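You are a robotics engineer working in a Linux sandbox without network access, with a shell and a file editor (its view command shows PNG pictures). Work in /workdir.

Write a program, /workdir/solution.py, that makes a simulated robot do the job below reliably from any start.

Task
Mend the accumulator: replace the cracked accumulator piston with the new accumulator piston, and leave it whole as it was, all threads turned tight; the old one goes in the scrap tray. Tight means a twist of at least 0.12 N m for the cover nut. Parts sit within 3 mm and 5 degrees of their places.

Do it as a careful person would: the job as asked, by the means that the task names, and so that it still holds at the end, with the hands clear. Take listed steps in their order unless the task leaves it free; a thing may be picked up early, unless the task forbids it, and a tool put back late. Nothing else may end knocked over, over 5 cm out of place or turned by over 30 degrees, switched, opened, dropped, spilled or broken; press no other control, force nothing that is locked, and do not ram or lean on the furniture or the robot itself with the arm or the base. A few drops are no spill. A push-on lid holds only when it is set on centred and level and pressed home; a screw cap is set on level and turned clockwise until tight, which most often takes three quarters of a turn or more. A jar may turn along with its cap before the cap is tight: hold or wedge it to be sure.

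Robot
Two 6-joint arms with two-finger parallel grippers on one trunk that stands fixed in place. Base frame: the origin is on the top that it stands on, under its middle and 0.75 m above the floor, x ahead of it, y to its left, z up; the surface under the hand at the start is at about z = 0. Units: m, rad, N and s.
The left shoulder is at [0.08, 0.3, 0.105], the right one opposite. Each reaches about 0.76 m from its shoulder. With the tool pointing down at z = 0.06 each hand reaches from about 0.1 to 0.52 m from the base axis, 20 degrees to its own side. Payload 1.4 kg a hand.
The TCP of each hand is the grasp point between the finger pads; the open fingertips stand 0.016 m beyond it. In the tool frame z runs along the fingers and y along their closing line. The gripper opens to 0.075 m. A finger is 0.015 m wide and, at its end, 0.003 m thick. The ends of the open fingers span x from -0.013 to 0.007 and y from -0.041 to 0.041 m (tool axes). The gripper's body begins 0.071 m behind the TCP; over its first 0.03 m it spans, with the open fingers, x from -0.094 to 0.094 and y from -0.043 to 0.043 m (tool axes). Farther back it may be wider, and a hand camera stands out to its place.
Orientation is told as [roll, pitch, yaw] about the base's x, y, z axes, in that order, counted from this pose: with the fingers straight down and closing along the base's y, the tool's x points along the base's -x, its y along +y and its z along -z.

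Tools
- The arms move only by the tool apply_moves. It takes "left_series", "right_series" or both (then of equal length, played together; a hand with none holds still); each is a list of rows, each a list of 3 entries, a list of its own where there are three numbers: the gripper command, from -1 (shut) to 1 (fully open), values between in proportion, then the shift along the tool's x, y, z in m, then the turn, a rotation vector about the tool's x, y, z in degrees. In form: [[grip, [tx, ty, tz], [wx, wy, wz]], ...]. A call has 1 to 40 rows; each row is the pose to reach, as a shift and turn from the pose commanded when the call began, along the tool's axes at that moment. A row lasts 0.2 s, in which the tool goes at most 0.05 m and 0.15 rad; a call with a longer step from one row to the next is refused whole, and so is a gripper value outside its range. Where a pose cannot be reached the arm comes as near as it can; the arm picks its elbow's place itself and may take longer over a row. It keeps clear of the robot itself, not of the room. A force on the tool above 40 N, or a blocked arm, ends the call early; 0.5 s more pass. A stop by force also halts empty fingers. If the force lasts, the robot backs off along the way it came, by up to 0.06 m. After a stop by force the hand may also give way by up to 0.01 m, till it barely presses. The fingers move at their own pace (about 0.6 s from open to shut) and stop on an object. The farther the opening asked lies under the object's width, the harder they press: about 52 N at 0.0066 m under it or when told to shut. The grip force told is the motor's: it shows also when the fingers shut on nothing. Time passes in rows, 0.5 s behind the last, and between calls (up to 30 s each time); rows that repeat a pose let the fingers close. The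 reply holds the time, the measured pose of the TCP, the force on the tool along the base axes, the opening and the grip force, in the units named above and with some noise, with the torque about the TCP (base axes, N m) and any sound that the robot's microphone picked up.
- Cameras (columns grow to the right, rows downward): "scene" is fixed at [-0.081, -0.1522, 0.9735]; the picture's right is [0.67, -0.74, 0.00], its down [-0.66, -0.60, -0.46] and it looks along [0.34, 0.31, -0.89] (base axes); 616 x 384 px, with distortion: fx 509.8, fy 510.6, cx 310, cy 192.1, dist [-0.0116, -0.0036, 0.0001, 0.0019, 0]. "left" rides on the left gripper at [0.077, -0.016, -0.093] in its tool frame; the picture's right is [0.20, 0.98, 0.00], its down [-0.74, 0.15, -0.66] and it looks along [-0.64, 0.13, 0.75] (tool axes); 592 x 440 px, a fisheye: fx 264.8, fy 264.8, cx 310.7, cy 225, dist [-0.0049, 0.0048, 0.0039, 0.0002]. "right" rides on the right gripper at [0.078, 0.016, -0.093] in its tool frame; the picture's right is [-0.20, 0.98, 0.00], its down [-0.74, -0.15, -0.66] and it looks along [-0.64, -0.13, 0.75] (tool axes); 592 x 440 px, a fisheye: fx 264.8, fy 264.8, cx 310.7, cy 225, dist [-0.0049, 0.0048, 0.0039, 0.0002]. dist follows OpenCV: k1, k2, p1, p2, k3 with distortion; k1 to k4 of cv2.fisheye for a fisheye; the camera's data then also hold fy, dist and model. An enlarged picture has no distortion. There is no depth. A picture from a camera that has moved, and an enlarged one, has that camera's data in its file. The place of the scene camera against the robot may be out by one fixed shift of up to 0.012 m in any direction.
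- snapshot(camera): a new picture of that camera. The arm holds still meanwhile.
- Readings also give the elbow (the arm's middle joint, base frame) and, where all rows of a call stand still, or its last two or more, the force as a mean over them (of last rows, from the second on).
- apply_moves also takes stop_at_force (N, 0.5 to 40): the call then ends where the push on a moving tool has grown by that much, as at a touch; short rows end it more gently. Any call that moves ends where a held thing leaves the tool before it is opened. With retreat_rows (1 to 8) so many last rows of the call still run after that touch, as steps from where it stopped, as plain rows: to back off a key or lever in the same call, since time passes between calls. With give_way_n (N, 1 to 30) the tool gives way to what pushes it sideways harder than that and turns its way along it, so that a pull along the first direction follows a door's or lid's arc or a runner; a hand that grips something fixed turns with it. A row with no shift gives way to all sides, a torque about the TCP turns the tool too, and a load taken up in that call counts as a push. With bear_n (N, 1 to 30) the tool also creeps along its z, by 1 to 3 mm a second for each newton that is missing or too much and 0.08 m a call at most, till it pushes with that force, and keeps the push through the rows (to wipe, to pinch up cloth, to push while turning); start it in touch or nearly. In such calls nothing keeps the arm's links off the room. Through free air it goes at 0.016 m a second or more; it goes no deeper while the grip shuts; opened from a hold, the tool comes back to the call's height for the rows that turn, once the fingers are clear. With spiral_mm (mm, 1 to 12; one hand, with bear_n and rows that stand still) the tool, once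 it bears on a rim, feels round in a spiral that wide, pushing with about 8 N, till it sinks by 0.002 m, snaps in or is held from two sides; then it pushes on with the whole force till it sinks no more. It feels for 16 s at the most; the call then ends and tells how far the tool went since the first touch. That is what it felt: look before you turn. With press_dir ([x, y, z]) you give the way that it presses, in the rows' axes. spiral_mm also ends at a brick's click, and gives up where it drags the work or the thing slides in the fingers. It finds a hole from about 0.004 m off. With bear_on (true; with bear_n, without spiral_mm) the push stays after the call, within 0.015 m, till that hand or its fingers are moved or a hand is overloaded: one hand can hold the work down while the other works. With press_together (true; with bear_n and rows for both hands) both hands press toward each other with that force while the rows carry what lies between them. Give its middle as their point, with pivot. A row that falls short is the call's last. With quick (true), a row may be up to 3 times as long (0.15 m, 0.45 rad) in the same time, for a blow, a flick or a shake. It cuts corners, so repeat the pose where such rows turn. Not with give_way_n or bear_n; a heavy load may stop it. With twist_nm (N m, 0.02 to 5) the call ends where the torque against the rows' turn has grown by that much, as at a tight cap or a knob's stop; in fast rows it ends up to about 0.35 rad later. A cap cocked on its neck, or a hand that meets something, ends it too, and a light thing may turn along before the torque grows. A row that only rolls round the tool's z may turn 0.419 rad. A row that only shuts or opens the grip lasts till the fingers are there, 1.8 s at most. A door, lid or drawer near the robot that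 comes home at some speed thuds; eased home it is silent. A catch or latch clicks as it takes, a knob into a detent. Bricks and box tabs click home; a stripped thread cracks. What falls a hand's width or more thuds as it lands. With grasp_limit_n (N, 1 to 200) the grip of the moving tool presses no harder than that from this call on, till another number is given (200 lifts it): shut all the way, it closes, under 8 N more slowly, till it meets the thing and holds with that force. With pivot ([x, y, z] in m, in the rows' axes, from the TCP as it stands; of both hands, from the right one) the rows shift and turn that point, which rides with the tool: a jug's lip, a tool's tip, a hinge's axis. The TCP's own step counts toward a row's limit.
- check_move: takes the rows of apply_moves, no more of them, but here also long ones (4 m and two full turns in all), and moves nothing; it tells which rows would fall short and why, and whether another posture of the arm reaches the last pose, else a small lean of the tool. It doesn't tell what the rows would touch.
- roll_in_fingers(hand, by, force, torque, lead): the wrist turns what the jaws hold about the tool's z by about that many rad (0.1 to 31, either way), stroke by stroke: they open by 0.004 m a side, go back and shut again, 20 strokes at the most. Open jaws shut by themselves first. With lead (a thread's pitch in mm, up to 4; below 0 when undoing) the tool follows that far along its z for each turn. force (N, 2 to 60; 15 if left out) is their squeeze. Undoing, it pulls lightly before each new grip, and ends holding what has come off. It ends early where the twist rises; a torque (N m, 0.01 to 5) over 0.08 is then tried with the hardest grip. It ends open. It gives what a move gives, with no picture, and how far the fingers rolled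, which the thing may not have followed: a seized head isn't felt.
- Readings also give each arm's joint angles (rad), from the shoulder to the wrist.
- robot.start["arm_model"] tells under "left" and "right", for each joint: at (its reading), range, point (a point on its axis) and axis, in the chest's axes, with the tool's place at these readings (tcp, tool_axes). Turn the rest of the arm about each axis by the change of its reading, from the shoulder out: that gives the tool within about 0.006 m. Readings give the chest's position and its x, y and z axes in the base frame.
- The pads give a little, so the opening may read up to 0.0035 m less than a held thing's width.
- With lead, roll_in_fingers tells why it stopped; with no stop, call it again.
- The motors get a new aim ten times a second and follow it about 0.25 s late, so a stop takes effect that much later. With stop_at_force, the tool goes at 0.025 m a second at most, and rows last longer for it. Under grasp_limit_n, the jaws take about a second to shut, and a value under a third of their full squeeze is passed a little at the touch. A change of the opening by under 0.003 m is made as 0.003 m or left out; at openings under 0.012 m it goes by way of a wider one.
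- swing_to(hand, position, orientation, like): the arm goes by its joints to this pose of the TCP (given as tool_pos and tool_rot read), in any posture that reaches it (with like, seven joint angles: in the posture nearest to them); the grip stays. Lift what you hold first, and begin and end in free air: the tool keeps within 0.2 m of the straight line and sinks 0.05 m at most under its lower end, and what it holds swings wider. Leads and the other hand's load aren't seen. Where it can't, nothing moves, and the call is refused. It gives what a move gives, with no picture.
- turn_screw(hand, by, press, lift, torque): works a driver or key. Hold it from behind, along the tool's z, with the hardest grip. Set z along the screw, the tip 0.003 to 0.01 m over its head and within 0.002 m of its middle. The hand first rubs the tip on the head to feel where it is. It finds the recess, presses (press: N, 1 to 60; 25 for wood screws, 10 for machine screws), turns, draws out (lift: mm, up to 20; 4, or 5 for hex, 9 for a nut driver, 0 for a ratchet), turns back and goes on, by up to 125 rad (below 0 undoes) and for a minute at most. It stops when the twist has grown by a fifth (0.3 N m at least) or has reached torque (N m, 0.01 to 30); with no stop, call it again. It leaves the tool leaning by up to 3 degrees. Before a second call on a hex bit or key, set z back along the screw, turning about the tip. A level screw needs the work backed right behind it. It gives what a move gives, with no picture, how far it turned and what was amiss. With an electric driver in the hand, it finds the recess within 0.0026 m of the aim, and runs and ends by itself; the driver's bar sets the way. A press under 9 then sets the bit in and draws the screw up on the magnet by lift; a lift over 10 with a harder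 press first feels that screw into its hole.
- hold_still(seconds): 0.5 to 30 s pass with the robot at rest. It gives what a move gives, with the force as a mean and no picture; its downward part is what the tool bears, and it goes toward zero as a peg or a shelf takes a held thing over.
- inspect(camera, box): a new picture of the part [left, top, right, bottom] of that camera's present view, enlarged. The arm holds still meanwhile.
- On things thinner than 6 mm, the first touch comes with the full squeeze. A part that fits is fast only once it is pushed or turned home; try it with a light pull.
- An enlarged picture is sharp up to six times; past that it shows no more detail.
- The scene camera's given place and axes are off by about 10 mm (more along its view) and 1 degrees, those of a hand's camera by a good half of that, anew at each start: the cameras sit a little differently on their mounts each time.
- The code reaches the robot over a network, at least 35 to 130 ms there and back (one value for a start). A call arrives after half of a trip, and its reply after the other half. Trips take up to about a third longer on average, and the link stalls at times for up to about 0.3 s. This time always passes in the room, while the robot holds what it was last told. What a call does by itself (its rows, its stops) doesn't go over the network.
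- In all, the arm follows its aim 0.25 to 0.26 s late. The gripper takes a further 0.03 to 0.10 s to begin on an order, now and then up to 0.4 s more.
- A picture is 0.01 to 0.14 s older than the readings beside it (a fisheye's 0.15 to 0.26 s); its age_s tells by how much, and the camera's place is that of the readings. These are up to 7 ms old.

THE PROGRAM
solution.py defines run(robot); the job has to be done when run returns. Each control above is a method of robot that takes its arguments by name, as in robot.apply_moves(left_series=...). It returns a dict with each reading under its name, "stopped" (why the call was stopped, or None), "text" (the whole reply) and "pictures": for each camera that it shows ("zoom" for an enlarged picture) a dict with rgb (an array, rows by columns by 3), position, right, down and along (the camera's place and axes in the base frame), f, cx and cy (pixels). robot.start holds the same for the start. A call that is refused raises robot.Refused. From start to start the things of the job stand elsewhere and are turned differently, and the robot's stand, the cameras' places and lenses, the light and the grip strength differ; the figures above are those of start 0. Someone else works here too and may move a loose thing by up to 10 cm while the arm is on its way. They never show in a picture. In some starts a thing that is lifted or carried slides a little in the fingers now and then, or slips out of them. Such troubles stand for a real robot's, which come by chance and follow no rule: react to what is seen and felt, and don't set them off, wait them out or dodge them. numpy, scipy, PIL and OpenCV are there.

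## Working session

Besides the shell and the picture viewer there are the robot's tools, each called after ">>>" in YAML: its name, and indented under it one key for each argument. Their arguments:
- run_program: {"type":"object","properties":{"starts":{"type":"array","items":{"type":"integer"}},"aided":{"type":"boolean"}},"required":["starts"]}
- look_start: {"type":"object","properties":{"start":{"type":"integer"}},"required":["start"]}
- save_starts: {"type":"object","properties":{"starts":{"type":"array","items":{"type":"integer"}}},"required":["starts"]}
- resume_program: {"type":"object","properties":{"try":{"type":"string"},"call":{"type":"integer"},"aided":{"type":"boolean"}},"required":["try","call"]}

Start 0 reads:
time: 0.0
left_tool_pos: [0.3977, 0.2948, 0.115]
left_tool_rot: [-0.012, 0.01, 0.005]
left_contact_force: [0.4, 0.1, 0.0]
left_moment: [-0.01, 0.01, 0.02]
left_grip_width: 0.075
left_grip_force: 0.1
left_joint angles: [0.009, 0.44, 0.0, 1.328, 1.384, 1.559, 0.014]
left_elbow: [0.1921, 0.2991, 0.3442]
right_tool_pos: [0.3971, -0.2946, 0.1225]
right_tool_rot: [0.009, 0.021, -0.005]
right_contact_force: [0.9, -0.7, 0.3]
right_moment: [0.01, -0.02, -0.01]
right_grip_width: 0.075
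right_grip_force: 0.1
right_joint angles: [0.009, 0.449, 0.0, 1.286, 1.426, 1.562, 0.014]
right_elbow: [0.1939, -0.2989, 0.3431]
chest position: [-0.0002, -0.0001, 0.105]
chest axes: [[1.0, 0.0, 0.0], [0.0, 1.0, 0.0], [0.0, 0.0, 1.0]]
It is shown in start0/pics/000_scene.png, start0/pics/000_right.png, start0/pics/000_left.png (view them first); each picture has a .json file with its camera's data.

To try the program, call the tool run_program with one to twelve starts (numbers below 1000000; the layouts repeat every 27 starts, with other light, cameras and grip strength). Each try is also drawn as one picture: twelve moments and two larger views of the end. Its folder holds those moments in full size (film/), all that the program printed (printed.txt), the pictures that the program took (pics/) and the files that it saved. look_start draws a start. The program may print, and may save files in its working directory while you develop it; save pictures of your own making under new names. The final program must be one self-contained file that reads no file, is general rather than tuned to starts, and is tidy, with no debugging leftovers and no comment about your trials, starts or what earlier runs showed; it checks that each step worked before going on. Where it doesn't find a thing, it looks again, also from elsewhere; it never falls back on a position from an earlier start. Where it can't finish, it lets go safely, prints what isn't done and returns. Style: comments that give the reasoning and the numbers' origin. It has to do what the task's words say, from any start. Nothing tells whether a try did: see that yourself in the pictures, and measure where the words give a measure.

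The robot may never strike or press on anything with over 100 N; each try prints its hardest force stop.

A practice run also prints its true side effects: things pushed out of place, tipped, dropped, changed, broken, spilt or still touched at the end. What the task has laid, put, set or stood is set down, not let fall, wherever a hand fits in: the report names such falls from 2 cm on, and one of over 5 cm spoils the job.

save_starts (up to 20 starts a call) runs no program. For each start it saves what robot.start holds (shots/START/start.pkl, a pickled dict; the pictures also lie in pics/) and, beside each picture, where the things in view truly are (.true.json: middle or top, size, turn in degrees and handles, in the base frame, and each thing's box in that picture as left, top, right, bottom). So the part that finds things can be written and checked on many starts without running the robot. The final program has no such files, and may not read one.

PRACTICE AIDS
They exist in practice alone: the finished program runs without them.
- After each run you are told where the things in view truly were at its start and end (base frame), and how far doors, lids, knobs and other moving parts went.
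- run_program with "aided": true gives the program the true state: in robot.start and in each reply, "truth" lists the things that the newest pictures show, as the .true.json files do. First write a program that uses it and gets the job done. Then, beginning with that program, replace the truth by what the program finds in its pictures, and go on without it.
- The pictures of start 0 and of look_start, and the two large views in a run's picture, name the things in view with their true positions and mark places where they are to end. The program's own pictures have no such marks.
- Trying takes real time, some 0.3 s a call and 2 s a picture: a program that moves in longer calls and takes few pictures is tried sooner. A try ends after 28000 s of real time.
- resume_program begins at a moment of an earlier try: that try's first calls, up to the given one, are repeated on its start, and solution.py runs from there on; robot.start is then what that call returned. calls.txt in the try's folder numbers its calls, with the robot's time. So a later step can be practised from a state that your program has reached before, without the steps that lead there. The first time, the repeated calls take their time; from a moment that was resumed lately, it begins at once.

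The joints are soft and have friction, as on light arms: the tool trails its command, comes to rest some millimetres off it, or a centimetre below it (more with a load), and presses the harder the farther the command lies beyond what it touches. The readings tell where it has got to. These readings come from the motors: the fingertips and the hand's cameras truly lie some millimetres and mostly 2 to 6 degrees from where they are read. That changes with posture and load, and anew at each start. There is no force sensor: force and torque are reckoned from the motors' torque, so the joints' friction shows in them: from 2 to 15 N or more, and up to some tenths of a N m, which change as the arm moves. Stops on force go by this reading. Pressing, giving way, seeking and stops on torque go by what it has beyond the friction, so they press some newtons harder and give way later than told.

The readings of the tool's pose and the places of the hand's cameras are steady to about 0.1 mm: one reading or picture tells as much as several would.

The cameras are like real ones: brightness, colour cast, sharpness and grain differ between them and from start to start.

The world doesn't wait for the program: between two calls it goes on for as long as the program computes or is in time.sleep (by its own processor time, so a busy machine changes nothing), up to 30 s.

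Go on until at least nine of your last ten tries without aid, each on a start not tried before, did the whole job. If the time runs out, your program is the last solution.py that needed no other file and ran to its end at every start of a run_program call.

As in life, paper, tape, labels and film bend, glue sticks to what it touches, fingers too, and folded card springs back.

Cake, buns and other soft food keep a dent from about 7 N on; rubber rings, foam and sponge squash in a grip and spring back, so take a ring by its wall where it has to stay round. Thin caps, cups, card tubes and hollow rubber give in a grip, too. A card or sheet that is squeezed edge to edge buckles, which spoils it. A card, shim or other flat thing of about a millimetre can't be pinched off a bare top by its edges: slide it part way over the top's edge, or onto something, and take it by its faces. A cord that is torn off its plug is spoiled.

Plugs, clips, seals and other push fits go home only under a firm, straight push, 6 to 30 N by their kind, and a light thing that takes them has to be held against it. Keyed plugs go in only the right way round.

```bash
cd /workdir; ls -laR . | head -50; cat start0/pics/*.json
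```

```text
.:
total 16
drwxr-xr-x  4 agent agent 4096 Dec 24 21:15 .
drwxr-xr-x 22 root  root  4096 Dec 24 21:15 ..
drwxr-xr-x  2 agent agent 4096 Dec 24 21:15 pics
drwxr-xr-x  3 agent agent 4096 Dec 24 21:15 start0

./pics:
total 8
drwxr-xr-x 2 agent agent 4096 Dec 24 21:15 .
drwxr-xr-x 4 agent agent 4096 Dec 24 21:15 ..

./start0:
total 12
drwxr-xr-x 3 agent agent 4096 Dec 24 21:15 .
drwxr-xr-x 4 agent agent 4096 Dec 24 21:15 ..
drwxr-xr-x 2 agent agent 4096 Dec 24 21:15 pics

./start0/pics:
total 1056
drwxr-xr-x 2 agent agent   4096 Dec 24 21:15 .
drwxr-xr-x 3 agent agent   4096 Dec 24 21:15 ..
-rw-r--r-- 1 agent agent    274 Jan  1  1970 000_left.json
-rw-r--r-- 1 agent agent 364881 Jan  1  1970 000_left.png
-rw-r--r-- 1 agent agent    276 Jan  1  1970 000_right.json
-rw-r--r-- 1 agent agent 323851 Jan  1  1970 000_right.png
-rw-r--r-- 1 agent agent    277 Jan  1  1970 000_scene.json
-rw-r--r-- 1 agent agent 361420 Jan  1  1970 000_scene.png
{"position": [0.3218, 0.2803, 0.2095], "right": [-0.2083, 0.978, -0.0095], "down": [0.7443, 0.1647, 0.6473], "along": [0.6346, 0.1277, -0.7622], "f": 264.8, "cx": 310.7, "cy": 225.0, "fy": 264.8, "dist": [-0.0049, 0.0048, 0.0039, 0.0002], "model": "fisheye", "age_s": 0.176}{"position": [0.3214, -0.2792, 0.2182], "right": [0.2079, 0.9781, 0.0052], "down": [0.7501, -0.1628, 0.6409], "along": [0.6277, -0.1293, -0.7676], "f": 264.8, "cx": 310.7, "cy": 225.0, "fy": 264.8, "dist": [-0.0049, 0.0048, 0.0039, 0.0002], "model": "fisheye", "age_s": 0.165}{"position": [-0.081, -0.1522, 0.9735], "right": [0.6716, -0.7409, 0.0], "down": [-0.6596, -0.598, -0.4553], "along": [0.3374, 0.3058, -0.8903], "f": 509.8, "cx": 310.0, "cy": 192.1, "fy": 510.6, "dist": [-0.0116, -0.0036, 0.0001, 0.0019, 0], "model": "radial", "age_s": 0.093}
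```

View /workdir/start0/pics/000_scene.png

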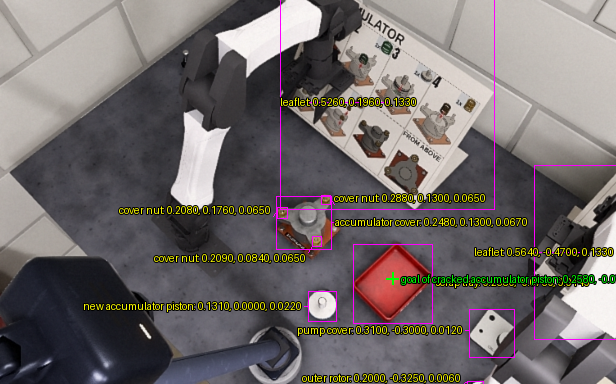

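View /workdir/start0/pics/000_right.png

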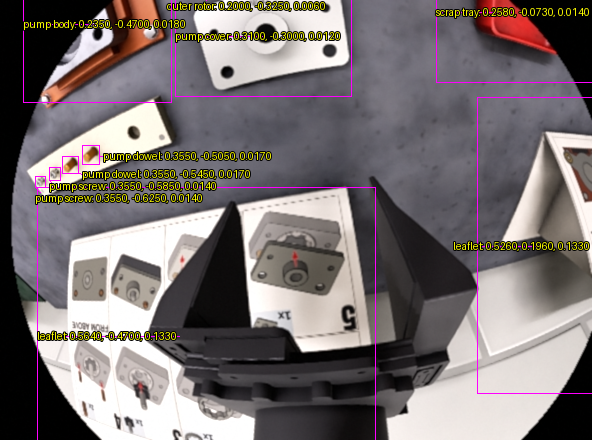

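View /workdir/start0/pics/000_left.png

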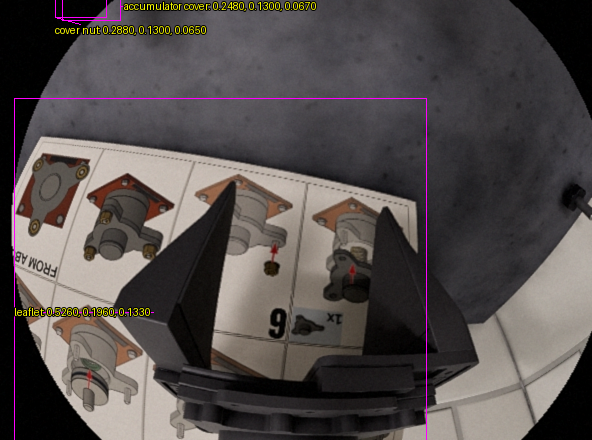

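>>> save_starts:
  starts: [0,1,2,3,4,5,6,7,8,9,10,11,12,13,14,15,16,17,18,19]

```text
shots/0: start.pkl, pics/000_scene.true.json, pics/000_right.true.json, pics/000_left.true.json
shots/1: start.pkl, pics/000_scene.true.json, pics/000_right.true.json, pics/000_left.true.json
shots/2: start.pkl, pics/000_scene.true.json, pics/000_right.true.json, pics/000_left.true.json
shots/3: start.pkl, pics/000_scene.true.json, pics/000_right.true.json, pics/000_left.true.json
shots/4: start.pkl, pics/000_scene.true.json, pics/000_right.true.json, pics/000_left.true.json
shots/5: start.pkl, pics/000_scene.true.json, pics/000_right.true.json, pics/000_left.true.json
shots/6: start.pkl, pics/000_scene.true.json, pics/000_right.true.json, pics/000_left.true.json
shots/7: start.pkl, pics/000_scene.true.json, pics/000_right.true.json, pics/000_left.true.json
shots/8: start.pkl, pics/000_scene.true.json, pics/000_right.true.json, pics/000_left.true.json
shots/9: start.pkl, pics/000_scene.true.json, pics/000_right.true.json, pics/000_left.true.json
shots/10: start.pkl, pics/000_scene.true.json, pics/000_right.true.json, pics/000_left.true.json
shots/11: start.pkl, pics/000_scene.true.json, pics/000_right.true.json, pics/000_left.true.json
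shots/12: start.pkl, pics/000_scene.true.json, pics/000_right.true.json, pics/000_left.true.json
shots/13: start.pkl, pics/000_scene.true.json, pics/000_right.true.json, pics/000_left.true.json
shots/14: start.pkl, pics/000_scene.true.json, pics/000_right.true.json, pics/000_left.true.json
shots/15: start.pkl, pics/000_scene.true.json, pics/000_right.true.json, pics/000_left.true.json
shots/16: start.pkl, pics/000_scene.true.json, pics/000_right.true.json, pics/000_left.true.json
shots/17: start.pkl, pics/000_scene.true.json, pics/000_right.true.json, pics/000_left.true.json
shots/18: start.pkl, pics/000_scene.true.json, pics/000_right.true.json, pics/000_left.true.json
shots/19: start.pkl, pics/000_scene.true.json, pics/000_right.true.json, pics/000_left.true.json
```

```bash
cd /workdir; nproc; free -g; python3 -c "import cv2, scipy, numpy, PIL; print(cv2.__version__, scipy.__version__, numpy.__version__, PIL.__version__)"; python3 --version; pip list 2>/dev/null
```

```text
2
               total        used        free      shared  buff/cache   available
Mem:               3           0           3           0           0           3
Swap:              0           0           0
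4.12.0 1.16.1 2.3.5 12.3.0
Python 3.13.15
```

>>> save_starts:
  starts: [20,21,22,23,24,25,26]

```text
shots/20: start.pkl, pics/000_scene.true.json, pics/000_right.true.json, pics/000_left.true.json
shots/21: start.pkl, pics/000_scene.true.json, pics/000_right.true.json, pics/000_left.true.json
shots/22: start.pkl, pics/000_scene.true.json, pics/000_right.true.json, pics/000_left.true.json
shots/23: start.pkl, pics/000_scene.true.json, pics/000_right.true.json, pics/000_left.true.json
shots/24: start.pkl, pics/000_scene.true.json, pics/000_right.true.json, pics/000_left.true.json
shots/25: start.pkl, pics/000_scene.true.json, pics/000_right.true.json, pics/000_left.true.json
shots/26: start.pkl, pics/000_scene.true.json, pics/000_right.true.json, pics/000_left.true.json
```

```bash
cd /workdir; ls -R shots/0; cat shots/0/pics/000_scene.true.json; echo; cat shots/0/pics/000_right.true.json; echo; python3 -c "
import pickle
d=pickle.load(open('shots/0/start.pkl','rb'))
for k,v in d.items():
    if k=='pictures':
        for c,p in v.items(): print(c,{a:(b.shape if hasattr(b,'shape') and a=='rgb' else b) for a,b in p.items()})
    else: print(repr(k),v)
"
```

```text
shots/0:
pics
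start.pkl

shots/0/pics:
000_left.json
000_left.png
000_left.true.json
000_right.json
000_right.png
000_right.true.json
000_scene.json
000_scene.png
000_scene.true.json
{"time_s": 0.0, "things": [{"name": "new accumulator piston", "centre": [0.131, 0.0, 0.022], "size": [0.055, 0.055, 0.044], "yaw": -3.0, "tilt": 0, "foot_top_z": [0.0, 0.044], "box": [308, 291, 336, 321]}, {"name": "accumulator cover", "centre": [0.248, 0.13, 0.067], "size": [0.116, 0.104, 0.03], "yaw": -90.0, "tilt": 0, "foot_top_z": [0.052, 0.082], "box": [276, 196, 331, 249]}, {"name": "cover nut", "centre": [0.288, 0.13, 0.065], "size": [0.019, 0.019, 0.011], "yaw": -90.0, "tilt": 0, "foot_top_z": [0.059, 0.07], "box": [321, 195, 330, 204]}, {"name": "cover nut", "centre": [0.208, 0.176, 0.065], "size": [0.019, 0.019, 0.011], "yaw": -90.0, "tilt": 0, "foot_top_z": [0.059, 0.07], "box": [277, 207, 287, 218]}, {"name": "cover nut", "centre": [0.209, 0.084, 0.065], "size": [0.019, 0.019, 0.011], "yaw": -90.0, "tilt": 0, "foot_top_z": [0.059, 0.07], "box": [312, 236, 321, 246]}, {"name": "scrap tray", "top": [0.258, -0.073, 0.004], "size": [0.12, 0.09], "yaw": -5.0}, {"name": "pump cover", "centre": [0.31, -0.3, 0.012], "size": [0.11, 0.072, 0.024], "yaw": -90.0, "tilt": 0, "foot_top_z": [0.0, 0.024], "box": [469, 309, 514, 357]}, {"name": "leaflet", "centre": [0.526, 0.196, 0.133], "size": [0.42, 0.193, 0.265], "yaw": -92.0, "tilt": 0, "foot_top_z": [0.0, 0.265], "box": [280, -4, 494, 209]}, {"name": "outer rotor", "centre": [0.2, -0.325, 0.006], "size": [0.056, 0.056, 0.012], "yaw": -90.0, "tilt": 0, "foot_top_z": [0.0, 0.012], "box": [467, 381, 483, 389]}, {"name": "pump dowel", "centre": [0.355, -0.505, 0.017], "size": [0.01, 0.01, 0.026], "yaw": -90.0, "tilt": 0, "foot_top_z": [0.004, 0.03]}, {"name":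 "leaflet", "centre": [0.564, -0.47, 0.133], "size": [0.42, 0.193, 0.265], "yaw": -90.0, "tilt": 0, "foot_top_z": [0.0, 0.265], "box": [534, 165, 624, 339]}, {"name": "pump body", "centre": [0.235, -0.47, 0.018], "size": [0.11, 0.072, 0.024], "yaw": -90.0, "tilt": 0, "foot_top_z": [0.006, 0.03]}, {"name": "pump dowel", "centre": [0.355, -0.545, 0.017], "size": [0.01, 0.01, 0.026], "yaw": -90.0, "tilt": 0, "foot_top_z": [0.004, 0.03]}, {"name": "scrap tray", "centre": [0.258, -0.073, 0.014], "size": [0.13, 0.1, 0.028], "yaw": -5.0, "tilt": 0, "foot_top_z": [0.0, 0.028], "box": [353, 244, 432, 323]}, {"name": "pump screw", "centre": [0.355, -0.585, 0.014], "size": [0.011, 0.011, 0.02], "yaw": -90.0, "tilt": 0, "foot_top_z": [0.004, 0.024]}, {"name": "pump screw", "centre": [0.355, -0.625, 0.014], "size": [0.011, 0.011, 0.02], "yaw": -90.0, "tilt": 0, "foot_top_z": [0.004, 0.024]}]}
{"time_s": 0.0, "things": [{"name": "new accumulator piston", "centre": [0.131, 0.0, 0.022], "size": [0.055, 0.055, 0.044], "yaw": -3.0, "tilt": 0, "foot_top_z": [0.0, 0.044]}, {"name": "accumulator cover", "centre": [0.248, 0.13, 0.067], "size": [0.116, 0.104, 0.03], "yaw": -90.0, "tilt": 0, "foot_top_z": [0.052, 0.082]}, {"name": "cover nut", "centre": [0.288, 0.13, 0.065], "size": [0.019, 0.019, 0.011], "yaw": -90.0, "tilt": 0, "foot_top_z": [0.059, 0.07]}, {"name": "cover nut", "centre": [0.208, 0.176, 0.065], "size": [0.019, 0.019, 0.011], "yaw": -90.0, "tilt": 0, "foot_top_z": [0.059, 0.07]}, {"name": "cover nut", "centre": [0.209, 0.084, 0.065], "size": [0.019, 0.019, 0.011], "yaw": -90.0, "tilt": 0, "foot_top_z": [0.059, 0.07]}, {"name": "scrap tray", "top": [0.258, -0.073, 0.004], "size": [0.12, 0.09], "yaw": -5.0}, {"name": "pump cover", "centre": [0.31, -0.3, 0.012], "size": [0.11, 0.072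, 0.024], "yaw": -90.0, "tilt": 0, "foot_top_z": [0.0, 0.024], "box": [175, -21, 351, 96]}, {"name": "leaflet", "centre": [0.526, 0.196, 0.133], "size": [0.42, 0.193, 0.265], "yaw": -92.0, "tilt": 0, "foot_top_z": [0.0, 0.265], "box": [477, 97, 606, 393]}, {"name": "outer rotor", "centre": [0.2, -0.325, 0.006], "size": [0.056, 0.056, 0.012], "yaw": -90.0, "tilt": 0, "foot_top_z": [0.0, 0.012], "box": [167, -74, 246, -38]}, {"name": "pump dowel", "centre": [0.355, -0.505, 0.017], "size": [0.01, 0.01, 0.026], "yaw": -90.0, "tilt": 0, "foot_top_z": [0.004, 0.03], "box": [82, 145, 99, 164]}, {"name": "leaflet", "centre": [0.564, -0.47, 0.133], "size": [0.42, 0.193, 0.265], "yaw": -90.0, "tilt": 0, "foot_top_z": [0.0, 0.265], "box": [37, 187, 375, 484]}, {"name": "pump body", "centre": [0.235, -0.47, 0.018], "size": [0.11, 0.072, 0.024], "yaw": -90.0, "tilt": 0, "foot_top_z": [0.006, 0.03], "box": [23, -58, 171, 102]}, {"name": "pump dowel", "centre": [0.355, -0.545, 0.017], "size": [0.01, 0.01, 0.026], "yaw": -90.0, "tilt": 0, "foot_top_z": [0.004, 0.03], "box": [62, 156, 78, 173]}, {"name": "scrap tray", "centre": [0.258, -0.073, 0.014], "size": [0.13, 0.1, 0.028], "yaw": -5.0, "tilt": 0, "foot_top_z": [0.0, 0.028], "box": [436, -62, 592, 82]}, {"name": "pump screw", "centre": [0.355, -0.585, 0.014], "size": [0.011, 0.011, 0.02], "yaw": -90.0, "tilt": 0, "foot_top_z": [0.004, 0.024], "box": [49, 167, 60, 180]}, {"name": "pump screw", "centre": [0.355, -0.625, 0.014], "size": [0.011, 0.011, 0.02], "yaw": -90.0, "tilt": 0, "foot_top_z": [0.004, 0.024], "box": [35, 176, 45, 187]}]}
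'stopped' None
'text' time: 0.0
left_tool_pos: [0.3977, 0.2948, 0.115]
left_tool_rot: [-0.012, 0.01, 0.005]
left_contact_force: [0.4, 0.1, 0.0]
left_moment: [-0.01, 0.01, 0.02]
left_grip_width: 0.075
left_grip_force: 0.1
left_joint angles: [0.009, 0.44, 0.0, 1.328, 1.384, 1.559, 0.014]
left_elbow: [0.1921, 0.2991, 0.3442]
right_tool_pos: [0.3971, -0.2946, 0.1225]
right_tool_rot: [0.009, 0.021, -0.005]
right_contact_force: [0.9, -0.7, 0.3]
right_moment: [0.01, -0.02, -0.01]
right_grip_width: 0.075
right_grip_force: 0.1
right_joint angles: [0.009, 0.449, 0.0, 1.286, 1.426, 1.562, 0.014]
right_elbow: [0.1939, -0.2989, 0.3431]
chest position: [-0.0002, -0.0001, 0.105]
chest axes: [[1.0, 0.0, 0.0], [0.0, 1.0, 0.0], [0.0, 0.0, 1.0]]
'time' 0.0
'left_tool_pos' [0.3977, 0.2948, 0.115]
'left_tool_rot' [-0.012, 0.01, 0.005]
'left_contact_force' [0.4, 0.1, 0.0]
'left_moment' [-0.01, 0.01, 0.02]
'left_grip_width' 0.075
'left_grip_force' 0.1
'left_joint angles' [0.009, 0.44, 0.0, 1.328, 1.384, 1.559, 0.014]
'left_elbow' [0.1921, 0.2991, 0.3442]
'right_tool_pos' [0.3971, -0.2946, 0.1225]
'right_tool_rot' [0.009, 0.021, -0.005]
'right_contact_force' [0.9, -0.7, 0.3]
'right_moment' [0.01, -0.02, -0.01]
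'right_grip_width' 0.075
'right_grip_force' 0.1
'right_joint angles' [0.009, 0.449, 0.0, 1.286, 1.426, 1.562, 0.014]
'right_elbow' [0.1939, -0.2989, 0.3431]
'chest position' [-0.0002, -0.0001, 0.105]
'chest axes' [[1.0, 0.0, 0.0], [0.0, 1.0, 0.0], [0.0, 0.0, 1.0]]
scene {'position': array([-0.081 , -0.1522,  0.9735]), 'right': array([ 0.6716, -0.7409,  0.    ]), 'down': array([-0.6596, -0.598 , -0.4553]), 'along': array([ 0.3374,  0.3058, -0.8903]), 'f': 509.8, 'cx': 310.0, 'cy': 192.1, 'fy': 510.6, 'dist': array([-0.0116, -0.0036,  0.0001,  0.0019,  0.    ]), 'model': 'radial', 'age_s': 0.093, 'rgb': (384, 616, 3)}
right {'position': array([ 0.3214, -0.2792,  0.2182]), 'right': array([0.2079, 0.9781, 0.0052]), 'down': array([ 0.7501, -0.1628,  0.6409]), 'along': array([ 0.6277, -0.1293, -0.7676]), 'f': 264.8, 'cx': 310.7, 'cy': 225.0, 'fy': 264.8, 'dist': array([-0.0049,  0.0048,  0.0039,  0.0002]), 'model': 'fisheye', 'age_s': 0.165, 'rgb': (440, 592, 3)}
left {'position': array([0.3218, 0.2803, 0.2095]), 'right': array([-0.2083,  0.978 , -0.0095]), 'down': array([0.7443, 0.1647, 0.6473]), 'along': array([ 0.6346,  0.1277, -0.7622]), 'f': 264.8, 'cx': 310.7, 'cy': 225.0, 'fy': 264.8, 'dist': array([-0.0049,  0.0048,  0.0039,  0.0002]), 'model': 'fisheye', 'age_s': 0.176, 'rgb': (440, 592, 3)}
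'arm_model' {'left': {'at': [0.00803, 0.43947, 0.0, 1.32872, 1.38422, 1.55875, 0.01361], 'range': [[-2.58309, 3.01942], [-1.53589, 2.05949], [0.0, 0.0], [0.03491, 3.05433], [-1.53589, 1.53589], [0.03491, 3.10669], [-2.05949, 2.05949]], 'point': [[0.06, 0.3, -0.0409], [0.08, 0.2998, 0.0], [0.08, 0.2998, 0.0], [0.1923, 0.2989, 0.2389], [0.4443, 0.2969, 0.2498], [0.483, 0.2966, 0.1753], [0.4431, 0.2965, 0.1405]], 'axis': [[0.0, 0.0, -1.0], [0.008, 1.0, 0.0], [0.0, 0.0, 0.0], [0.008, 1.0, 0.0], [0.008, 1.0, 0.0], [0.9999, -0.008, -0.0108], [0.0109, 0.012, 0.9999]], 'slides': [False, False, False, False, False, False, False], 'tcp': [0.3977, 0.2947, 0.01], 'tool_axes': [[-0.9999, -0.0056, 0.011], [-0.0057, 0.9999, -0.012], [-0.0109, -0.012, -0.9999]]}, 'right': {'at': [0.00942, 0.44838, 0.0, 1.28666, 1.42646, 1.56172, 0.01396], 'range': [[-2.58309, 3.01942], [-1.53589, 2.05949], [0.0, 0.0], [0.03491, 3.05433], [-1.53589, 1.53589], [0.03491, 3.10669], [-2.05949, 2.05949]], 'point': [[0.06, -0.3, -0.0409], [0.08, -0.2998, 0.0], [0.08, -0.2998, 0.0], [0.1944, -0.2987, 0.2379], [0.4459, -0.2963, 0.2571], [0.484, -0.296, 0.1823], [0.4438, -0.296, 0.1478]], 'axis': [[0.0, 0.0, 1.0], [-0.0095, 1.0, 0.0], [0.0, 0.0, 0.0], [-0.0095, 1.0, 0.0], [-0.0095, 1.0, 0.0], [-0.9998, -0.0095, 0.02], [-0.0201, 0.009, -0.9998]], 'slides': [False, False, False, False, False, False, False], 'tcp': [0.3971, -0.2947, 0.0177], 'tool_axes': [[-0.9998, 0.0045, 0.0201], [0.0046, 1.0, 0.0089], [-0.0201, 0.009, -0.9998]]}}
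```

```bash
cd /workdir; cat > summ.py <<'E'
import json,pickle,numpy as np
for s in range(27):
    t=json.load(open(f'shots/{s}/pics/000_scene.true.json'))['things']
    d=pickle.load(open(f'shots/{s}/start.pkl','rb'))
    print('---',s, 'L',d['left_tool_pos'],'R',d['right_tool_pos'], 'cam',d['pictures']['scene']['position'],d['pictures']['scene']['along'],d['pictures']['scene']['f'],d['pictures']['scene']['rgb'].shape)
    for x in t:
        if 'pump' in x['name'] or 'rotor' in x['name']: continue
        if 'centre' in x: print('   ',x['name'],x['centre'],x['size'],x['yaw'], '' if 'box' in x else 'NOBOX')
E
python3 summ.py
```

```text
--- 0 L [0.3977, 0.2948, 0.115] R [0.3971, -0.2946, 0.1225] cam [-0.081  -0.1522  0.9735] [ 0.3374  0.3058 -0.8903] 509.8 (384, 616, 3)
    new accumulator piston [0.131, 0.0, 0.022] [0.055, 0.055, 0.044] -3.0 
    accumulator cover [0.248, 0.13, 0.067] [0.116, 0.104, 0.03] -90.0 
    cover nut [0.288, 0.13, 0.065] [0.019, 0.019, 0.011] -90.0 
    cover nut [0.208, 0.176, 0.065] [0.019, 0.019, 0.011] -90.0 
    cover nut [0.209, 0.084, 0.065] [0.019, 0.019, 0.011] -90.0 
    leaflet [0.526, 0.196, 0.133] [0.42, 0.193, 0.265] -92.0 
    leaflet [0.564, -0.47, 0.133] [0.42, 0.193, 0.265] -90.0 
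    scrap tray [0.258, -0.073, 0.014] [0.13, 0.1, 0.028] -5.0 
--- 1 L [0.3953, 0.2945, 0.1178] R [0.3983, -0.2952, 0.1232] cam [0.0114 0.0198 0.9566] [ 0.2224 -0.0014 -0.975 ] 455.5 (384, 616, 3)
    new accumulator piston [0.106, 0.099, 0.022] [0.055, 0.055, 0.044] 72.0 
    accumulator cover [0.248, 0.13, 0.067] [0.116, 0.104, 0.03] -90.0 
    cover nut [0.288, 0.13, 0.065] [0.019, 0.019, 0.011] -90.0 
    cover nut [0.208, 0.176, 0.065] [0.019, 0.019, 0.011] -90.0 
    cover nut [0.209, 0.084, 0.065] [0.019, 0.019, 0.011] -90.0 
    leaflet [0.564, -0.47, 0.133] [0.42, 0.193, 0.265] -90.0 
    leaflet [0.552, 0.072, 0.133] [0.42, 0.193, 0.265] -93.0 
    scrap tray [0.266, -0.053, 0.014] [0.13, 0.1, 0.028] 41.0 
--- 2 L [0.3967, 0.2947, 0.1147] R [0.3978, -0.2944, 0.1217] cam [0.0146 0.1674 0.8964] [ 0.3707 -0.1521 -0.9162] 502.7 (384, 616, 3)
    new accumulator piston [0.09, -0.07, 0.022] [0.055, 0.055, 0.044] -17.0 
    accumulator cover [0.298, 0.03, 0.067] [0.116, 0.104, 0.03] -90.0 
    cover nut [0.338, 0.03, 0.065] [0.019, 0.019, 0.011] -90.0 
    cover nut [0.258, 0.076, 0.065] [0.019, 0.019, 0.011] -90.0 
    cover nut [0.259, -0.016, 0.065] [0.019, 0.019, 0.011] -90.0 
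    scrap tray [0.42, 0.066, 0.014] [0.13, 0.1, 0.028] -36.0 
    leaflet [0.614, 0.03, 0.133] [0.42, 0.193, 0.265] -90.0 
    leaflet [0.614, -0.57, 0.133] [0.42, 0.193, 0.265] -90.0 
--- 3 L [0.3972, 0.2934, 0.1143] R [0.3972, -0.2947, 0.1219] cam [ 0.1209 -0.448   0.8435] [ 0.1381  0.5455 -0.8266] 488.8 (384, 616, 3)
    new accumulator piston [0.411, 0.205, 0.022] [0.055, 0.055, 0.044] 92.0 
    accumulator cover [0.298, 0.08, 0.067] [0.116, 0.104, 0.03] -90.0 
    cover nut [0.338, 0.08, 0.065] [0.019, 0.019, 0.011] -90.0 
    cover nut [0.258, 0.126, 0.065] [0.019, 0.019, 0.011] -90.0 
    cover nut [0.259, 0.034, 0.065] [0.019, 0.019, 0.011] -90.0 
    leaflet [0.59, 0.121, 0.133] [0.42, 0.193, 0.265] -87.0 
    scrap tray [0.328, -0.021, 0.014] [0.13, 0.1, 0.028] 8.0 
    leaflet [0.614, -0.52, 0.133] [0.42, 0.193, 0.265] -90.0 
--- 4 L [0.3976, 0.2937, 0.1142] R [0.398, -0.2946, 0.1217] cam [ 0.0763 -0.1181  0.9351] [ 0.2872  0.1246 -0.9497] 473.1 (384, 616, 3)
    new accumulator piston [0.304, -0.057, 0.022] [0.055, 0.055, 0.044] 126.0 
    accumulator cover [0.298, 0.08, 0.067] [0.116, 0.104, 0.03] -90.0 
    cover nut [0.338, 0.08, 0.065] [0.019, 0.019, 0.011] -90.0 
    cover nut [0.258, 0.126, 0.065] [0.019, 0.019, 0.011] -90.0 
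    cover nut [0.259, 0.034, 0.065] [0.019, 0.019, 0.011] -90.0 
    scrap tray [0.401, 0.101, 0.014] [0.13, 0.1, 0.028] 84.0 
    leaflet [0.594, 0.052, 0.133] [0.42, 0.193, 0.265] -91.0 
    leaflet [0.614, -0.52, 0.133] [0.42, 0.193, 0.265] -90.0 
--- 5 L [0.3054, 0.2944, 0.1257] R [0.3979, -0.2942, 0.122] cam [-0.1417  0.0441  0.9719] [ 0.3234 -0.0239 -0.946 ] 509.8 (384, 616, 3)
    new accumulator piston [0.213, 0.318, 0.022] [0.055, 0.055, 0.044] 35.0 
    accumulator cover [0.198, 0.18, 0.067] [0.116, 0.104, 0.03] -90.0 
    cover nut [0.238, 0.18, 0.065] [0.019, 0.019, 0.011] -90.0 
    cover nut [0.158, 0.226, 0.065] [0.019, 0.019, 0.011] -90.0 
    cover nut [0.159, 0.134, 0.065] [0.019, 0.019, 0.011] -90.0 
    leaflet [0.514, -0.42, 0.133] [0.42, 0.193, 0.265] -90.0 
    leaflet [0.456, 0.179, 0.133] [0.42, 0.193, 0.265] -90.0 
    scrap tray [0.27, 0.0, 0.014] [0.13, 0.1, 0.028] -90.0 
--- 6 L [0.3967, 0.2945, 0.1152] R [0.3978, -0.2947, 0.1224] cam [-0.1052 -0.0328  0.9443] [ 0.3836  0.021  -0.9233] 509.8 (384, 616, 3)
    new accumulator piston [0.348, -0.027, 0.022] [0.055, 0.055, 0.044] -148.0 
    accumulator cover [0.248, 0.08, 0.067] [0.116, 0.104, 0.03] -90.0 
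    cover nut [0.288, 0.08, 0.065] [0.019, 0.019, 0.011] -90.0 
    cover nut [0.208, 0.126, 0.065] [0.019, 0.019, 0.011] -90.0 
    cover nut [0.209, 0.034, 0.065] [0.019, 0.019, 0.011] -90.0 
    leaflet [0.542, 0.11, 0.133] [0.42, 0.193, 0.265] -95.0 
    leaflet [0.564, -0.52, 0.133] [0.42, 0.193, 0.265] -90.0 
    scrap tray [0.217, -0.083, 0.014] [0.13, 0.1, 0.028] -157.0 
--- 7 L [0.3969, 0.294, 0.1147] R [0.398, -0.2948, 0.122] cam [-0.0618  0.1925  0.9716] [ 0.388  -0.0962 -0.9166] 509.8 (384, 616, 3)
    new accumulator piston [0.211, 0.21, 0.022] [0.055, 0.055, 0.044] -128.0 
    accumulator cover [0.298, 0.08, 0.067] [0.116, 0.104, 0.03] -90.0 
    cover nut [0.338, 0.08, 0.065] [0.019, 0.019, 0.011] -90.0 
    cover nut [0.258, 0.126, 0.065] [0.019, 0.019, 0.011] -90.0 
    cover nut [0.259, 0.034, 0.065] [0.019, 0.019, 0.011] -90.0 
    leaflet [0.507, 0.211, 0.133] [0.42, 0.193, 0.265] -99.0 
    scrap tray [0.37, -0.1, 0.014] [0.13, 0.1, 0.028] -90.0 
    leaflet [0.614, -0.52, 0.133] [0.42, 0.193, 0.265] -90.0 
--- 8 L [0.3065, 0.2949, 0.1299] R [0.3978, -0.2944, 0.1242] cam [-0.1157  0.0541  0.9868] [ 0.3177 -0.0254 -0.9479] 509.8 (384, 616, 3)
    new accumulator piston [0.087, 0.147, 0.022] [0.055, 0.055, 0.044] -133.0 
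    accumulator cover [0.198, 0.03, 0.067] [0.116, 0.104, 0.03] -90.0 
    cover nut [0.238, 0.03, 0.065] [0.019, 0.019, 0.011] -90.0 
    cover nut [0.158, 0.076, 0.065] [0.019, 0.019, 0.011] -90.0 
    cover nut [0.159, -0.016, 0.065] [0.019, 0.019, 0.011] -90.0 
    leaflet [0.43, 0.149, 0.133] [0.42, 0.193, 0.265] -99.0 
    leaflet [0.514, -0.57, 0.133] [0.42, 0.193, 0.265] -90.0 
    scrap tray [0.103, -0.141, 0.014] [0.13, 0.1, 0.028] 11.0 
--- 9 L [0.3983, 0.2952, 0.1412] R [0.3021, -0.2422, 0.293] cam [0.0163 0.2674 0.9306] [ 0.2233 -0.302  -0.9268] 501.4 (384, 616, 3)
    new accumulator piston [0.149, -0.16, 0.022] [0.055, 0.055, 0.044] -38.0 
    accumulator cover [0.197, -0.013, 0.067] [0.116, 0.104, 0.03] -135.0 
    cover nut [0.225, -0.041, 0.065] [0.019, 0.019, 0.011] -135.0 
    cover nut [0.201, 0.048, 0.065] [0.019, 0.019, 0.011] -135.0 
    cover nut [0.136, -0.017, 0.065] [0.019, 0.019, 0.011] -135.0 
    leaflet [0.426, -0.238, 0.133] [0.42, 0.193, 0.265] -135.0 
    scrap tray [0.322, -0.06, 0.014] [0.13, 0.1, 0.028] 164.0 
--- 10 L [0.3974, 0.2944, 0.1142] R [0.3983, -0.2947, 0.1216] cam [-0.0359  0.3835  0.7955] [ 0.355  -0.5056 -0.7863] 509.8 (384, 616, 3)
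    new accumulator piston [0.195, 0.111, 0.022] [0.055, 0.055, 0.044] 32.0 
    accumulator cover [0.298, -0.02, 0.067] [0.116, 0.104, 0.03] -90.0 
    cover nut [0.338, -0.02, 0.065] [0.019, 0.019, 0.011] -90.0 
    cover nut [0.258, 0.026, 0.065] [0.019, 0.019, 0.011] -90.0 
    cover nut [0.259, -0.066, 0.065] [0.019, 0.019, 0.011] -90.0 
    scrap tray [0.412, 0.027, 0.014] [0.13, 0.1, 0.028] 164.0 
    leaflet [0.616, -0.044, 0.133] [0.42, 0.193, 0.265] -89.0 
    leaflet [0.614, -0.62, 0.133] [0.42, 0.193, 0.265] -90.0 
--- 11 L [0.3058, 0.2944, 0.1154] R [0.3982, -0.2952, 0.1219] cam [-0.0282 -0.0082  0.9643] [ 0.2361  0.0045 -0.9717] 496.6 (384, 616, 3)
    new accumulator piston [0.108, 0.1, 0.022] [0.055, 0.055, 0.044] -155.0 
    accumulator cover [0.248, 0.08, 0.067] [0.116, 0.104, 0.03] -90.0 
    cover nut [0.288, 0.08, 0.065] [0.019, 0.019, 0.011] -90.0 
    cover nut [0.208, 0.126, 0.065] [0.019, 0.019, 0.011] -90.0 
    cover nut [0.209, 0.034, 0.065] [0.019, 0.019, 0.011] -90.0 
    leaflet [0.488, 0.11, 0.133] [0.42, 0.193, 0.265] -80.0 
    leaflet [0.564, -0.52, 0.133] [0.42, 0.193, 0.265] -90.0 
    scrap tray [0.179, -0.069, 0.014] [0.13, 0.1, 0.028] 64.0 
--- 12 L [0.3974, 0.2945, 0.1145] R [0.3989, -0.2948, 0.1217] cam [-0.0217  0.0196  0.8927] [ 0.3601 -0.016  -0.9328] 481.7 (384, 616, 3)
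    new accumulator piston [0.262, -0.144, 0.022] [0.055, 0.055, 0.044] -20.0 
    accumulator cover [0.298, 0.03, 0.067] [0.116, 0.104, 0.03] -90.0 
    cover nut [0.338, 0.03, 0.065] [0.019, 0.019, 0.011] -90.0 
    cover nut [0.258, 0.076, 0.065] [0.019, 0.019, 0.011] -90.0 
    cover nut [0.259, -0.016, 0.065] [0.019, 0.019, 0.011] -90.0 
    scrap tray [0.414, 0.074, 0.014] [0.13, 0.1, 0.028] 72.0 
    leaflet [0.614, -0.57, 0.133] [0.42, 0.193, 0.265] -90.0 
    leaflet [0.608, -0.012, 0.133] [0.42, 0.193, 0.265] -91.0 
--- 13 L [0.3974, 0.2938, 0.1134] R [0.3983, -0.2942, 0.1214] cam [ 0.0362 -0.5497  0.763 ] [ 0.2591  0.6832 -0.6827] 501.0 (384, 616, 3)
    new accumulator piston [0.281, 0.302, 0.022] [0.055, 0.055, 0.044] -60.0 
    accumulator cover [0.298, 0.18, 0.067] [0.116, 0.104, 0.03] -90.0 
    cover nut [0.338, 0.18, 0.065] [0.019, 0.019, 0.011] -90.0 
    cover nut [0.258, 0.226, 0.065] [0.019, 0.019, 0.011] -90.0 
    cover nut [0.259, 0.134, 0.065] [0.019, 0.019, 0.011] -90.0 
    leaflet [0.567, 0.271, 0.133] [0.42, 0.193, 0.265] -86.0 
    leaflet [0.614, -0.42, 0.133] [0.42, 0.193, 0.265] -90.0 
    scrap tray [0.37, 0.0, 0.014] [0.13, 0.1, 0.028] -90.0 
--- 14 L [0.3983, 0.2946, 0.1079] R [0.3981, -0.2945, 0.1221] cam [ 0.0182 -0.1126  0.9104] [ 0.3334  0.167  -0.9279] 509.8 (384, 616, 3)
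    new accumulator piston [0.125, -0.01, 0.022] [0.055, 0.055, 0.044] 149.0 
    accumulator cover [0.298, 0.03, 0.067] [0.116, 0.104, 0.03] -90.0 
    cover nut [0.338, 0.03, 0.065] [0.019, 0.019, 0.011] -90.0 
    cover nut [0.258, 0.076, 0.065] [0.019, 0.019, 0.011] -90.0 
    cover nut [0.259, -0.016, 0.065] [0.019, 0.019, 0.011] -90.0 
    scrap tray [0.332, -0.112, 0.014] [0.13, 0.1, 0.028] 47.0 
    leaflet [0.565, 0.019, 0.133] [0.42, 0.193, 0.265] -97.0 
    leaflet [0.614, -0.57, 0.133] [0.42, 0.193, 0.265] -90.0 
--- 15 L [0.3979, 0.2943, 0.1142] R [0.3982, -0.2948, 0.1218] cam [-0.0075  0.103   0.9403] [ 0.2898 -0.104  -0.9514] 456.6 (384, 616, 3)
    new accumulator piston [0.302, 0.182, 0.022] [0.055, 0.055, 0.044] -45.0 
    accumulator cover [0.248, 0.08, 0.067] [0.116, 0.104, 0.03] -90.0 
    cover nut [0.288, 0.08, 0.065] [0.019, 0.019, 0.011] -90.0 
    cover nut [0.208, 0.126, 0.065] [0.019, 0.019, 0.011] -90.0 
    cover nut [0.209, 0.034, 0.065] [0.019, 0.019, 0.011] -90.0 
    leaflet [0.564, -0.52, 0.133] [0.42, 0.193, 0.265] -90.0 
    scrap tray [0.325, -0.026, 0.014] [0.13, 0.1, 0.028] -175.0 
    leaflet [0.542, -0.015, 0.133] [0.42, 0.193, 0.265] -90.0 
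--- 16 L [0.3979, 0.295, 0.1133] R [0.3979, -0.2948, 0.122] cam [-0.0219  0.3092  0.9921] [ 0.3185 -0.1611 -0.9341] 509.8 (384, 616, 3)
    new accumulator piston [0.194, 0.072, 0.022] [0.055, 0.055, 0.044] -153.0 
    accumulator cover [0.248, 0.18, 0.067] [0.116, 0.104, 0.03] -90.0 
    cover nut [0.288, 0.18, 0.065] [0.019, 0.019, 0.011] -90.0 
    cover nut [0.208, 0.226, 0.065] [0.019, 0.019, 0.011] -90.0 
    cover nut [0.209, 0.134, 0.065] [0.019, 0.019, 0.011] -90.0 
    scrap tray [0.366, 0.223, 0.014] [0.13, 0.1, 0.028] -70.0 
    leaflet [0.562, 0.242, 0.133] [0.42, 0.193, 0.265] -91.0 
    leaflet [0.564, -0.42, 0.133] [0.42, 0.193, 0.265] -90.0 
--- 17 L [0.3981, 0.2941, 0.1146] R [0.3978, -0.2946, 0.1225] cam [ 0.0602 -0.0065  0.9729] [ 0.2303  0.0017 -0.9731] 483.0 (384, 616, 3)
    new accumulator piston [0.14, 0.104, 0.022] [0.055, 0.055, 0.044] -107.0 
    accumulator cover [0.298, 0.18, 0.067] [0.116, 0.104, 0.03] -90.0 
    cover nut [0.338, 0.18, 0.065] [0.019, 0.019, 0.011] -90.0 
    cover nut [0.258, 0.226, 0.065] [0.019, 0.019, 0.011] -90.0 
    cover nut [0.259, 0.134, 0.065] [0.019, 0.019, 0.011] -90.0 
    leaflet [0.614, -0.42, 0.133] [0.42, 0.193, 0.265] -90.0 
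    leaflet [0.601, 0.116, 0.133] [0.42, 0.193, 0.265] -88.0 
    scrap tray [0.37, 0.0, 0.014] [0.13, 0.1, 0.028] -90.0 
--- 18 L [0.3963, 0.2937, 0.1196] R [0.3977, -0.2951, 0.122] cam [-0.0891 -0.1357  0.9421] [ 0.3791  0.2987 -0.8758] 509.8 (384, 616, 3)
    new accumulator piston [0.188, 0.009, 0.022] [0.055, 0.055, 0.044] -141.0 
    accumulator cover [0.198, 0.18, 0.067] [0.116, 0.104, 0.03] -90.0 
    cover nut [0.238, 0.18, 0.065] [0.019, 0.019, 0.011] -90.0 
    cover nut [0.158, 0.226, 0.065] [0.019, 0.019, 0.011] -90.0 
    cover nut [0.159, 0.134, 0.065] [0.019, 0.019, 0.011] -90.0 
    leaflet [0.514, -0.42, 0.133] [0.42, 0.193, 0.265] -90.0 
    scrap tray [0.301, 0.101, 0.014] [0.13, 0.1, 0.028] -93.0 
    leaflet [0.518, 0.083, 0.133] [0.42, 0.193, 0.265] -91.0 
--- 19 L [0.3977, 0.2944, 0.118] R [0.3982, -0.2948, 0.1226] cam [0.0426 0.0499 0.9588] [ 0.2178 -0.0552 -0.9744] 499.4 (384, 616, 3)
    new accumulator piston [0.114, -0.047, 0.022] [0.055, 0.055, 0.044] -13.0 
    accumulator cover [0.248, -0.02, 0.067] [0.116, 0.104, 0.03] -90.0 
    cover nut [0.288, -0.02, 0.065] [0.019, 0.019, 0.011] -90.0 
    cover nut [0.208, 0.026, 0.065] [0.019, 0.019, 0.011] -90.0 
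    cover nut [0.209, -0.066, 0.065] [0.019, 0.019, 0.011] -90.0 
    scrap tray [0.32, -0.2, 0.014] [0.13, 0.1, 0.028] -90.0 
    leaflet [0.524, 0.036, 0.133] [0.42, 0.193, 0.265] -85.0 
    leaflet [0.564, -0.62, 0.133] [0.42, 0.193, 0.265] -90.0 
--- 20 L [0.3979, 0.2945, 0.115] R [0.3976, -0.2938, 0.1226] cam [ 0.0201 -0.1533  0.9881] [ 0.2638  0.3087 -0.9139] 509.8 (384, 616, 3)
    new accumulator piston [0.213, -0.033, 0.022] [0.055, 0.055, 0.044] -52.0 
    accumulator cover [0.298, 0.18, 0.067] [0.116, 0.104, 0.03] -90.0 
    cover nut [0.338, 0.18, 0.065] [0.019, 0.019, 0.011] -90.0 
    cover nut [0.258, 0.226, 0.065] [0.019, 0.019, 0.011] -90.0 
    cover nut [0.259, 0.134, 0.065] [0.019, 0.019, 0.011] -90.0 
    scrap tray [0.418, 0.163, 0.014] [0.13, 0.1, 0.028] -23.0 
    leaflet [0.614, 0.18, 0.133] [0.42, 0.193, 0.265] -90.0 
    leaflet [0.614, -0.42, 0.133] [0.42, 0.193, 0.265] -90.0 
--- 21 L [0.3975, 0.2936, 0.1136] R [0.3979, -0.2948, 0.1218] cam [0.0931 0.0769 0.9226] [ 0.2439 -0.0511 -0.9685] 417.1 (384, 616, 3)
    new accumulator piston [0.155, 0.006, 0.022] [0.055, 0.055, 0.044] 48.0 
    accumulator cover [0.298, 0.03, 0.067] [0.116, 0.104, 0.03] -90.0 
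    cover nut [0.338, 0.03, 0.065] [0.019, 0.019, 0.011] -90.0 
    cover nut [0.258, 0.076, 0.065] [0.019, 0.019, 0.011] -90.0 
    cover nut [0.259, -0.016, 0.065] [0.019, 0.019, 0.011] -90.0 
    scrap tray [0.411, -0.011, 0.014] [0.13, 0.1, 0.028] 131.0 
    leaflet [0.614, -0.57, 0.133] [0.42, 0.193, 0.265] -90.0 
    leaflet [0.613, 0.002, 0.133] [0.42, 0.193, 0.265] -91.0 
--- 22 L [0.3972, 0.2942, 0.1143] R [0.3981, -0.2952, 0.122] cam [-0.02   -0.0565  0.9004] [ 0.3639  0.0423 -0.9305] 498.3 (384, 616, 3)
    new accumulator piston [0.225, 0.185, 0.022] [0.055, 0.055, 0.044] 110.0 
    accumulator cover [0.298, 0.08, 0.067] [0.116, 0.104, 0.03] -90.0 
    cover nut [0.338, 0.08, 0.065] [0.019, 0.019, 0.011] -90.0 
    cover nut [0.258, 0.126, 0.065] [0.019, 0.019, 0.011] -90.0 
    cover nut [0.259, 0.034, 0.065] [0.019, 0.019, 0.011] -90.0 
    leaflet [0.614, -0.52, 0.133] [0.42, 0.193, 0.265] -90.0 
    scrap tray [0.392, 0.0, 0.014] [0.13, 0.1, 0.028] 96.0 
    leaflet [0.578, 0.019, 0.133] [0.42, 0.193, 0.265] -94.0 
--- 23 L [0.3975, 0.2934, 0.1254] R [0.3981, -0.295, 0.1221] cam [-0.0634  0.0982  0.9124] [ 0.3778 -0.1648 -0.9111] 509.8 (384, 616, 3)
    new accumulator piston [0.242, 0.173, 0.022] [0.055, 0.055, 0.044] -153.0 
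    accumulator cover [0.298, 0.08, 0.067] [0.116, 0.104, 0.03] -90.0 
    cover nut [0.338, 0.08, 0.065] [0.019, 0.019, 0.011] -90.0 
    cover nut [0.258, 0.126, 0.065] [0.019, 0.019, 0.011] -90.0 
    cover nut [0.259, 0.034, 0.065] [0.019, 0.019, 0.011] -90.0 
    leaflet [0.528, 0.08, 0.133] [0.42, 0.193, 0.265] -82.0 
    scrap tray [0.219, -0.146, 0.014] [0.13, 0.1, 0.028] 20.0 
    leaflet [0.614, -0.52, 0.133] [0.42, 0.193, 0.265] -90.0 
--- 24 L [0.3972, 0.2951, 0.1147] R [0.3986, -0.2944, 0.122] cam [0.1042 0.0122 0.9591] [ 0.1785 -0.0024 -0.9839] 450.2 (384, 616, 3)
    new accumulator piston [0.126, -0.091, 0.022] [0.055, 0.055, 0.044] -142.0 
    accumulator cover [0.298, 0.03, 0.067] [0.116, 0.104, 0.03] -90.0 
    cover nut [0.338, 0.03, 0.065] [0.019, 0.019, 0.011] -90.0 
    cover nut [0.258, 0.076, 0.065] [0.019, 0.019, 0.011] -90.0 
    cover nut [0.259, -0.016, 0.065] [0.019, 0.019, 0.011] -90.0 
    scrap tray [0.415, 0.035, 0.014] [0.13, 0.1, 0.028] 7.0 
    leaflet [0.609, 0.058, 0.133] [0.42, 0.193, 0.265] -93.0 
    leaflet [0.614, -0.57, 0.133] [0.42, 0.193, 0.265] -90.0 
--- 25 L [0.3877, 0.2204, 0.13] R [0.3985, -0.2948, 0.1221] cam [-0.0512  0.0975  1.0122] [ 0.2553 -0.0015 -0.9669] 473.1 (384, 616, 3)
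    new accumulator piston [0.222, 0.253, 0.022] [0.055, 0.055, 0.044] -154.0 
    accumulator cover [0.198, 0.08, 0.067] [0.116, 0.104, 0.03] -90.0 
    cover nut [0.238, 0.08, 0.065] [0.019, 0.019, 0.011] -90.0 
    cover nut [0.158, 0.126, 0.065] [0.019, 0.019, 0.011] -90.0 
    cover nut [0.159, 0.034, 0.065] [0.019, 0.019, 0.011] -90.0 
    leaflet [0.49, 0.185, 0.133] [0.42, 0.193, 0.265] -93.0 
    leaflet [0.514, -0.52, 0.133] [0.42, 0.193, 0.265] -90.0 
    scrap tray [0.161, -0.116, 0.014] [0.13, 0.1, 0.028] 130.0 
--- 26 L [0.398, 0.2944, 0.1144] R [0.3985, -0.2952, 0.1216] cam [-0.0625 -0.1924  0.9536] [ 0.3274  0.295  -0.8977] 509.8 (384, 616, 3)
    new accumulator piston [0.367, 0.151, 0.022] [0.055, 0.055, 0.044] 77.0 
    accumulator cover [0.248, 0.08, 0.067] [0.116, 0.104, 0.03] -90.0 
    cover nut [0.288, 0.08, 0.065] [0.019, 0.019, 0.011] -90.0 
    cover nut [0.208, 0.126, 0.065] [0.019, 0.019, 0.011] -90.0 
    cover nut [0.209, 0.034, 0.065] [0.019, 0.019, 0.011] -90.0 
    leaflet [0.555, 0.137, 0.133] [0.42, 0.193, 0.265] -92.0 
    scrap tray [0.32, -0.1, 0.014] [0.13, 0.1, 0.028] -90.0 
    leaflet [0.564, -0.52, 0.133] [0.42, 0.193, 0.265] -90.0 
```

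```bash
cd /workdir; mkdir -p v; python3 -c "
from PIL import Image
for g in range(3):
    im=Image.new('RGB',(616*3,384*3))
    for i in range(9):
        a=Image.open(f'shots/{g*9+i}/pics/000_scene.png'); im.paste(a,((i%3)*616,(i//3)*384))
    im.save(f'v/scenes{g}.png')
"
```

```text
(no output)
```

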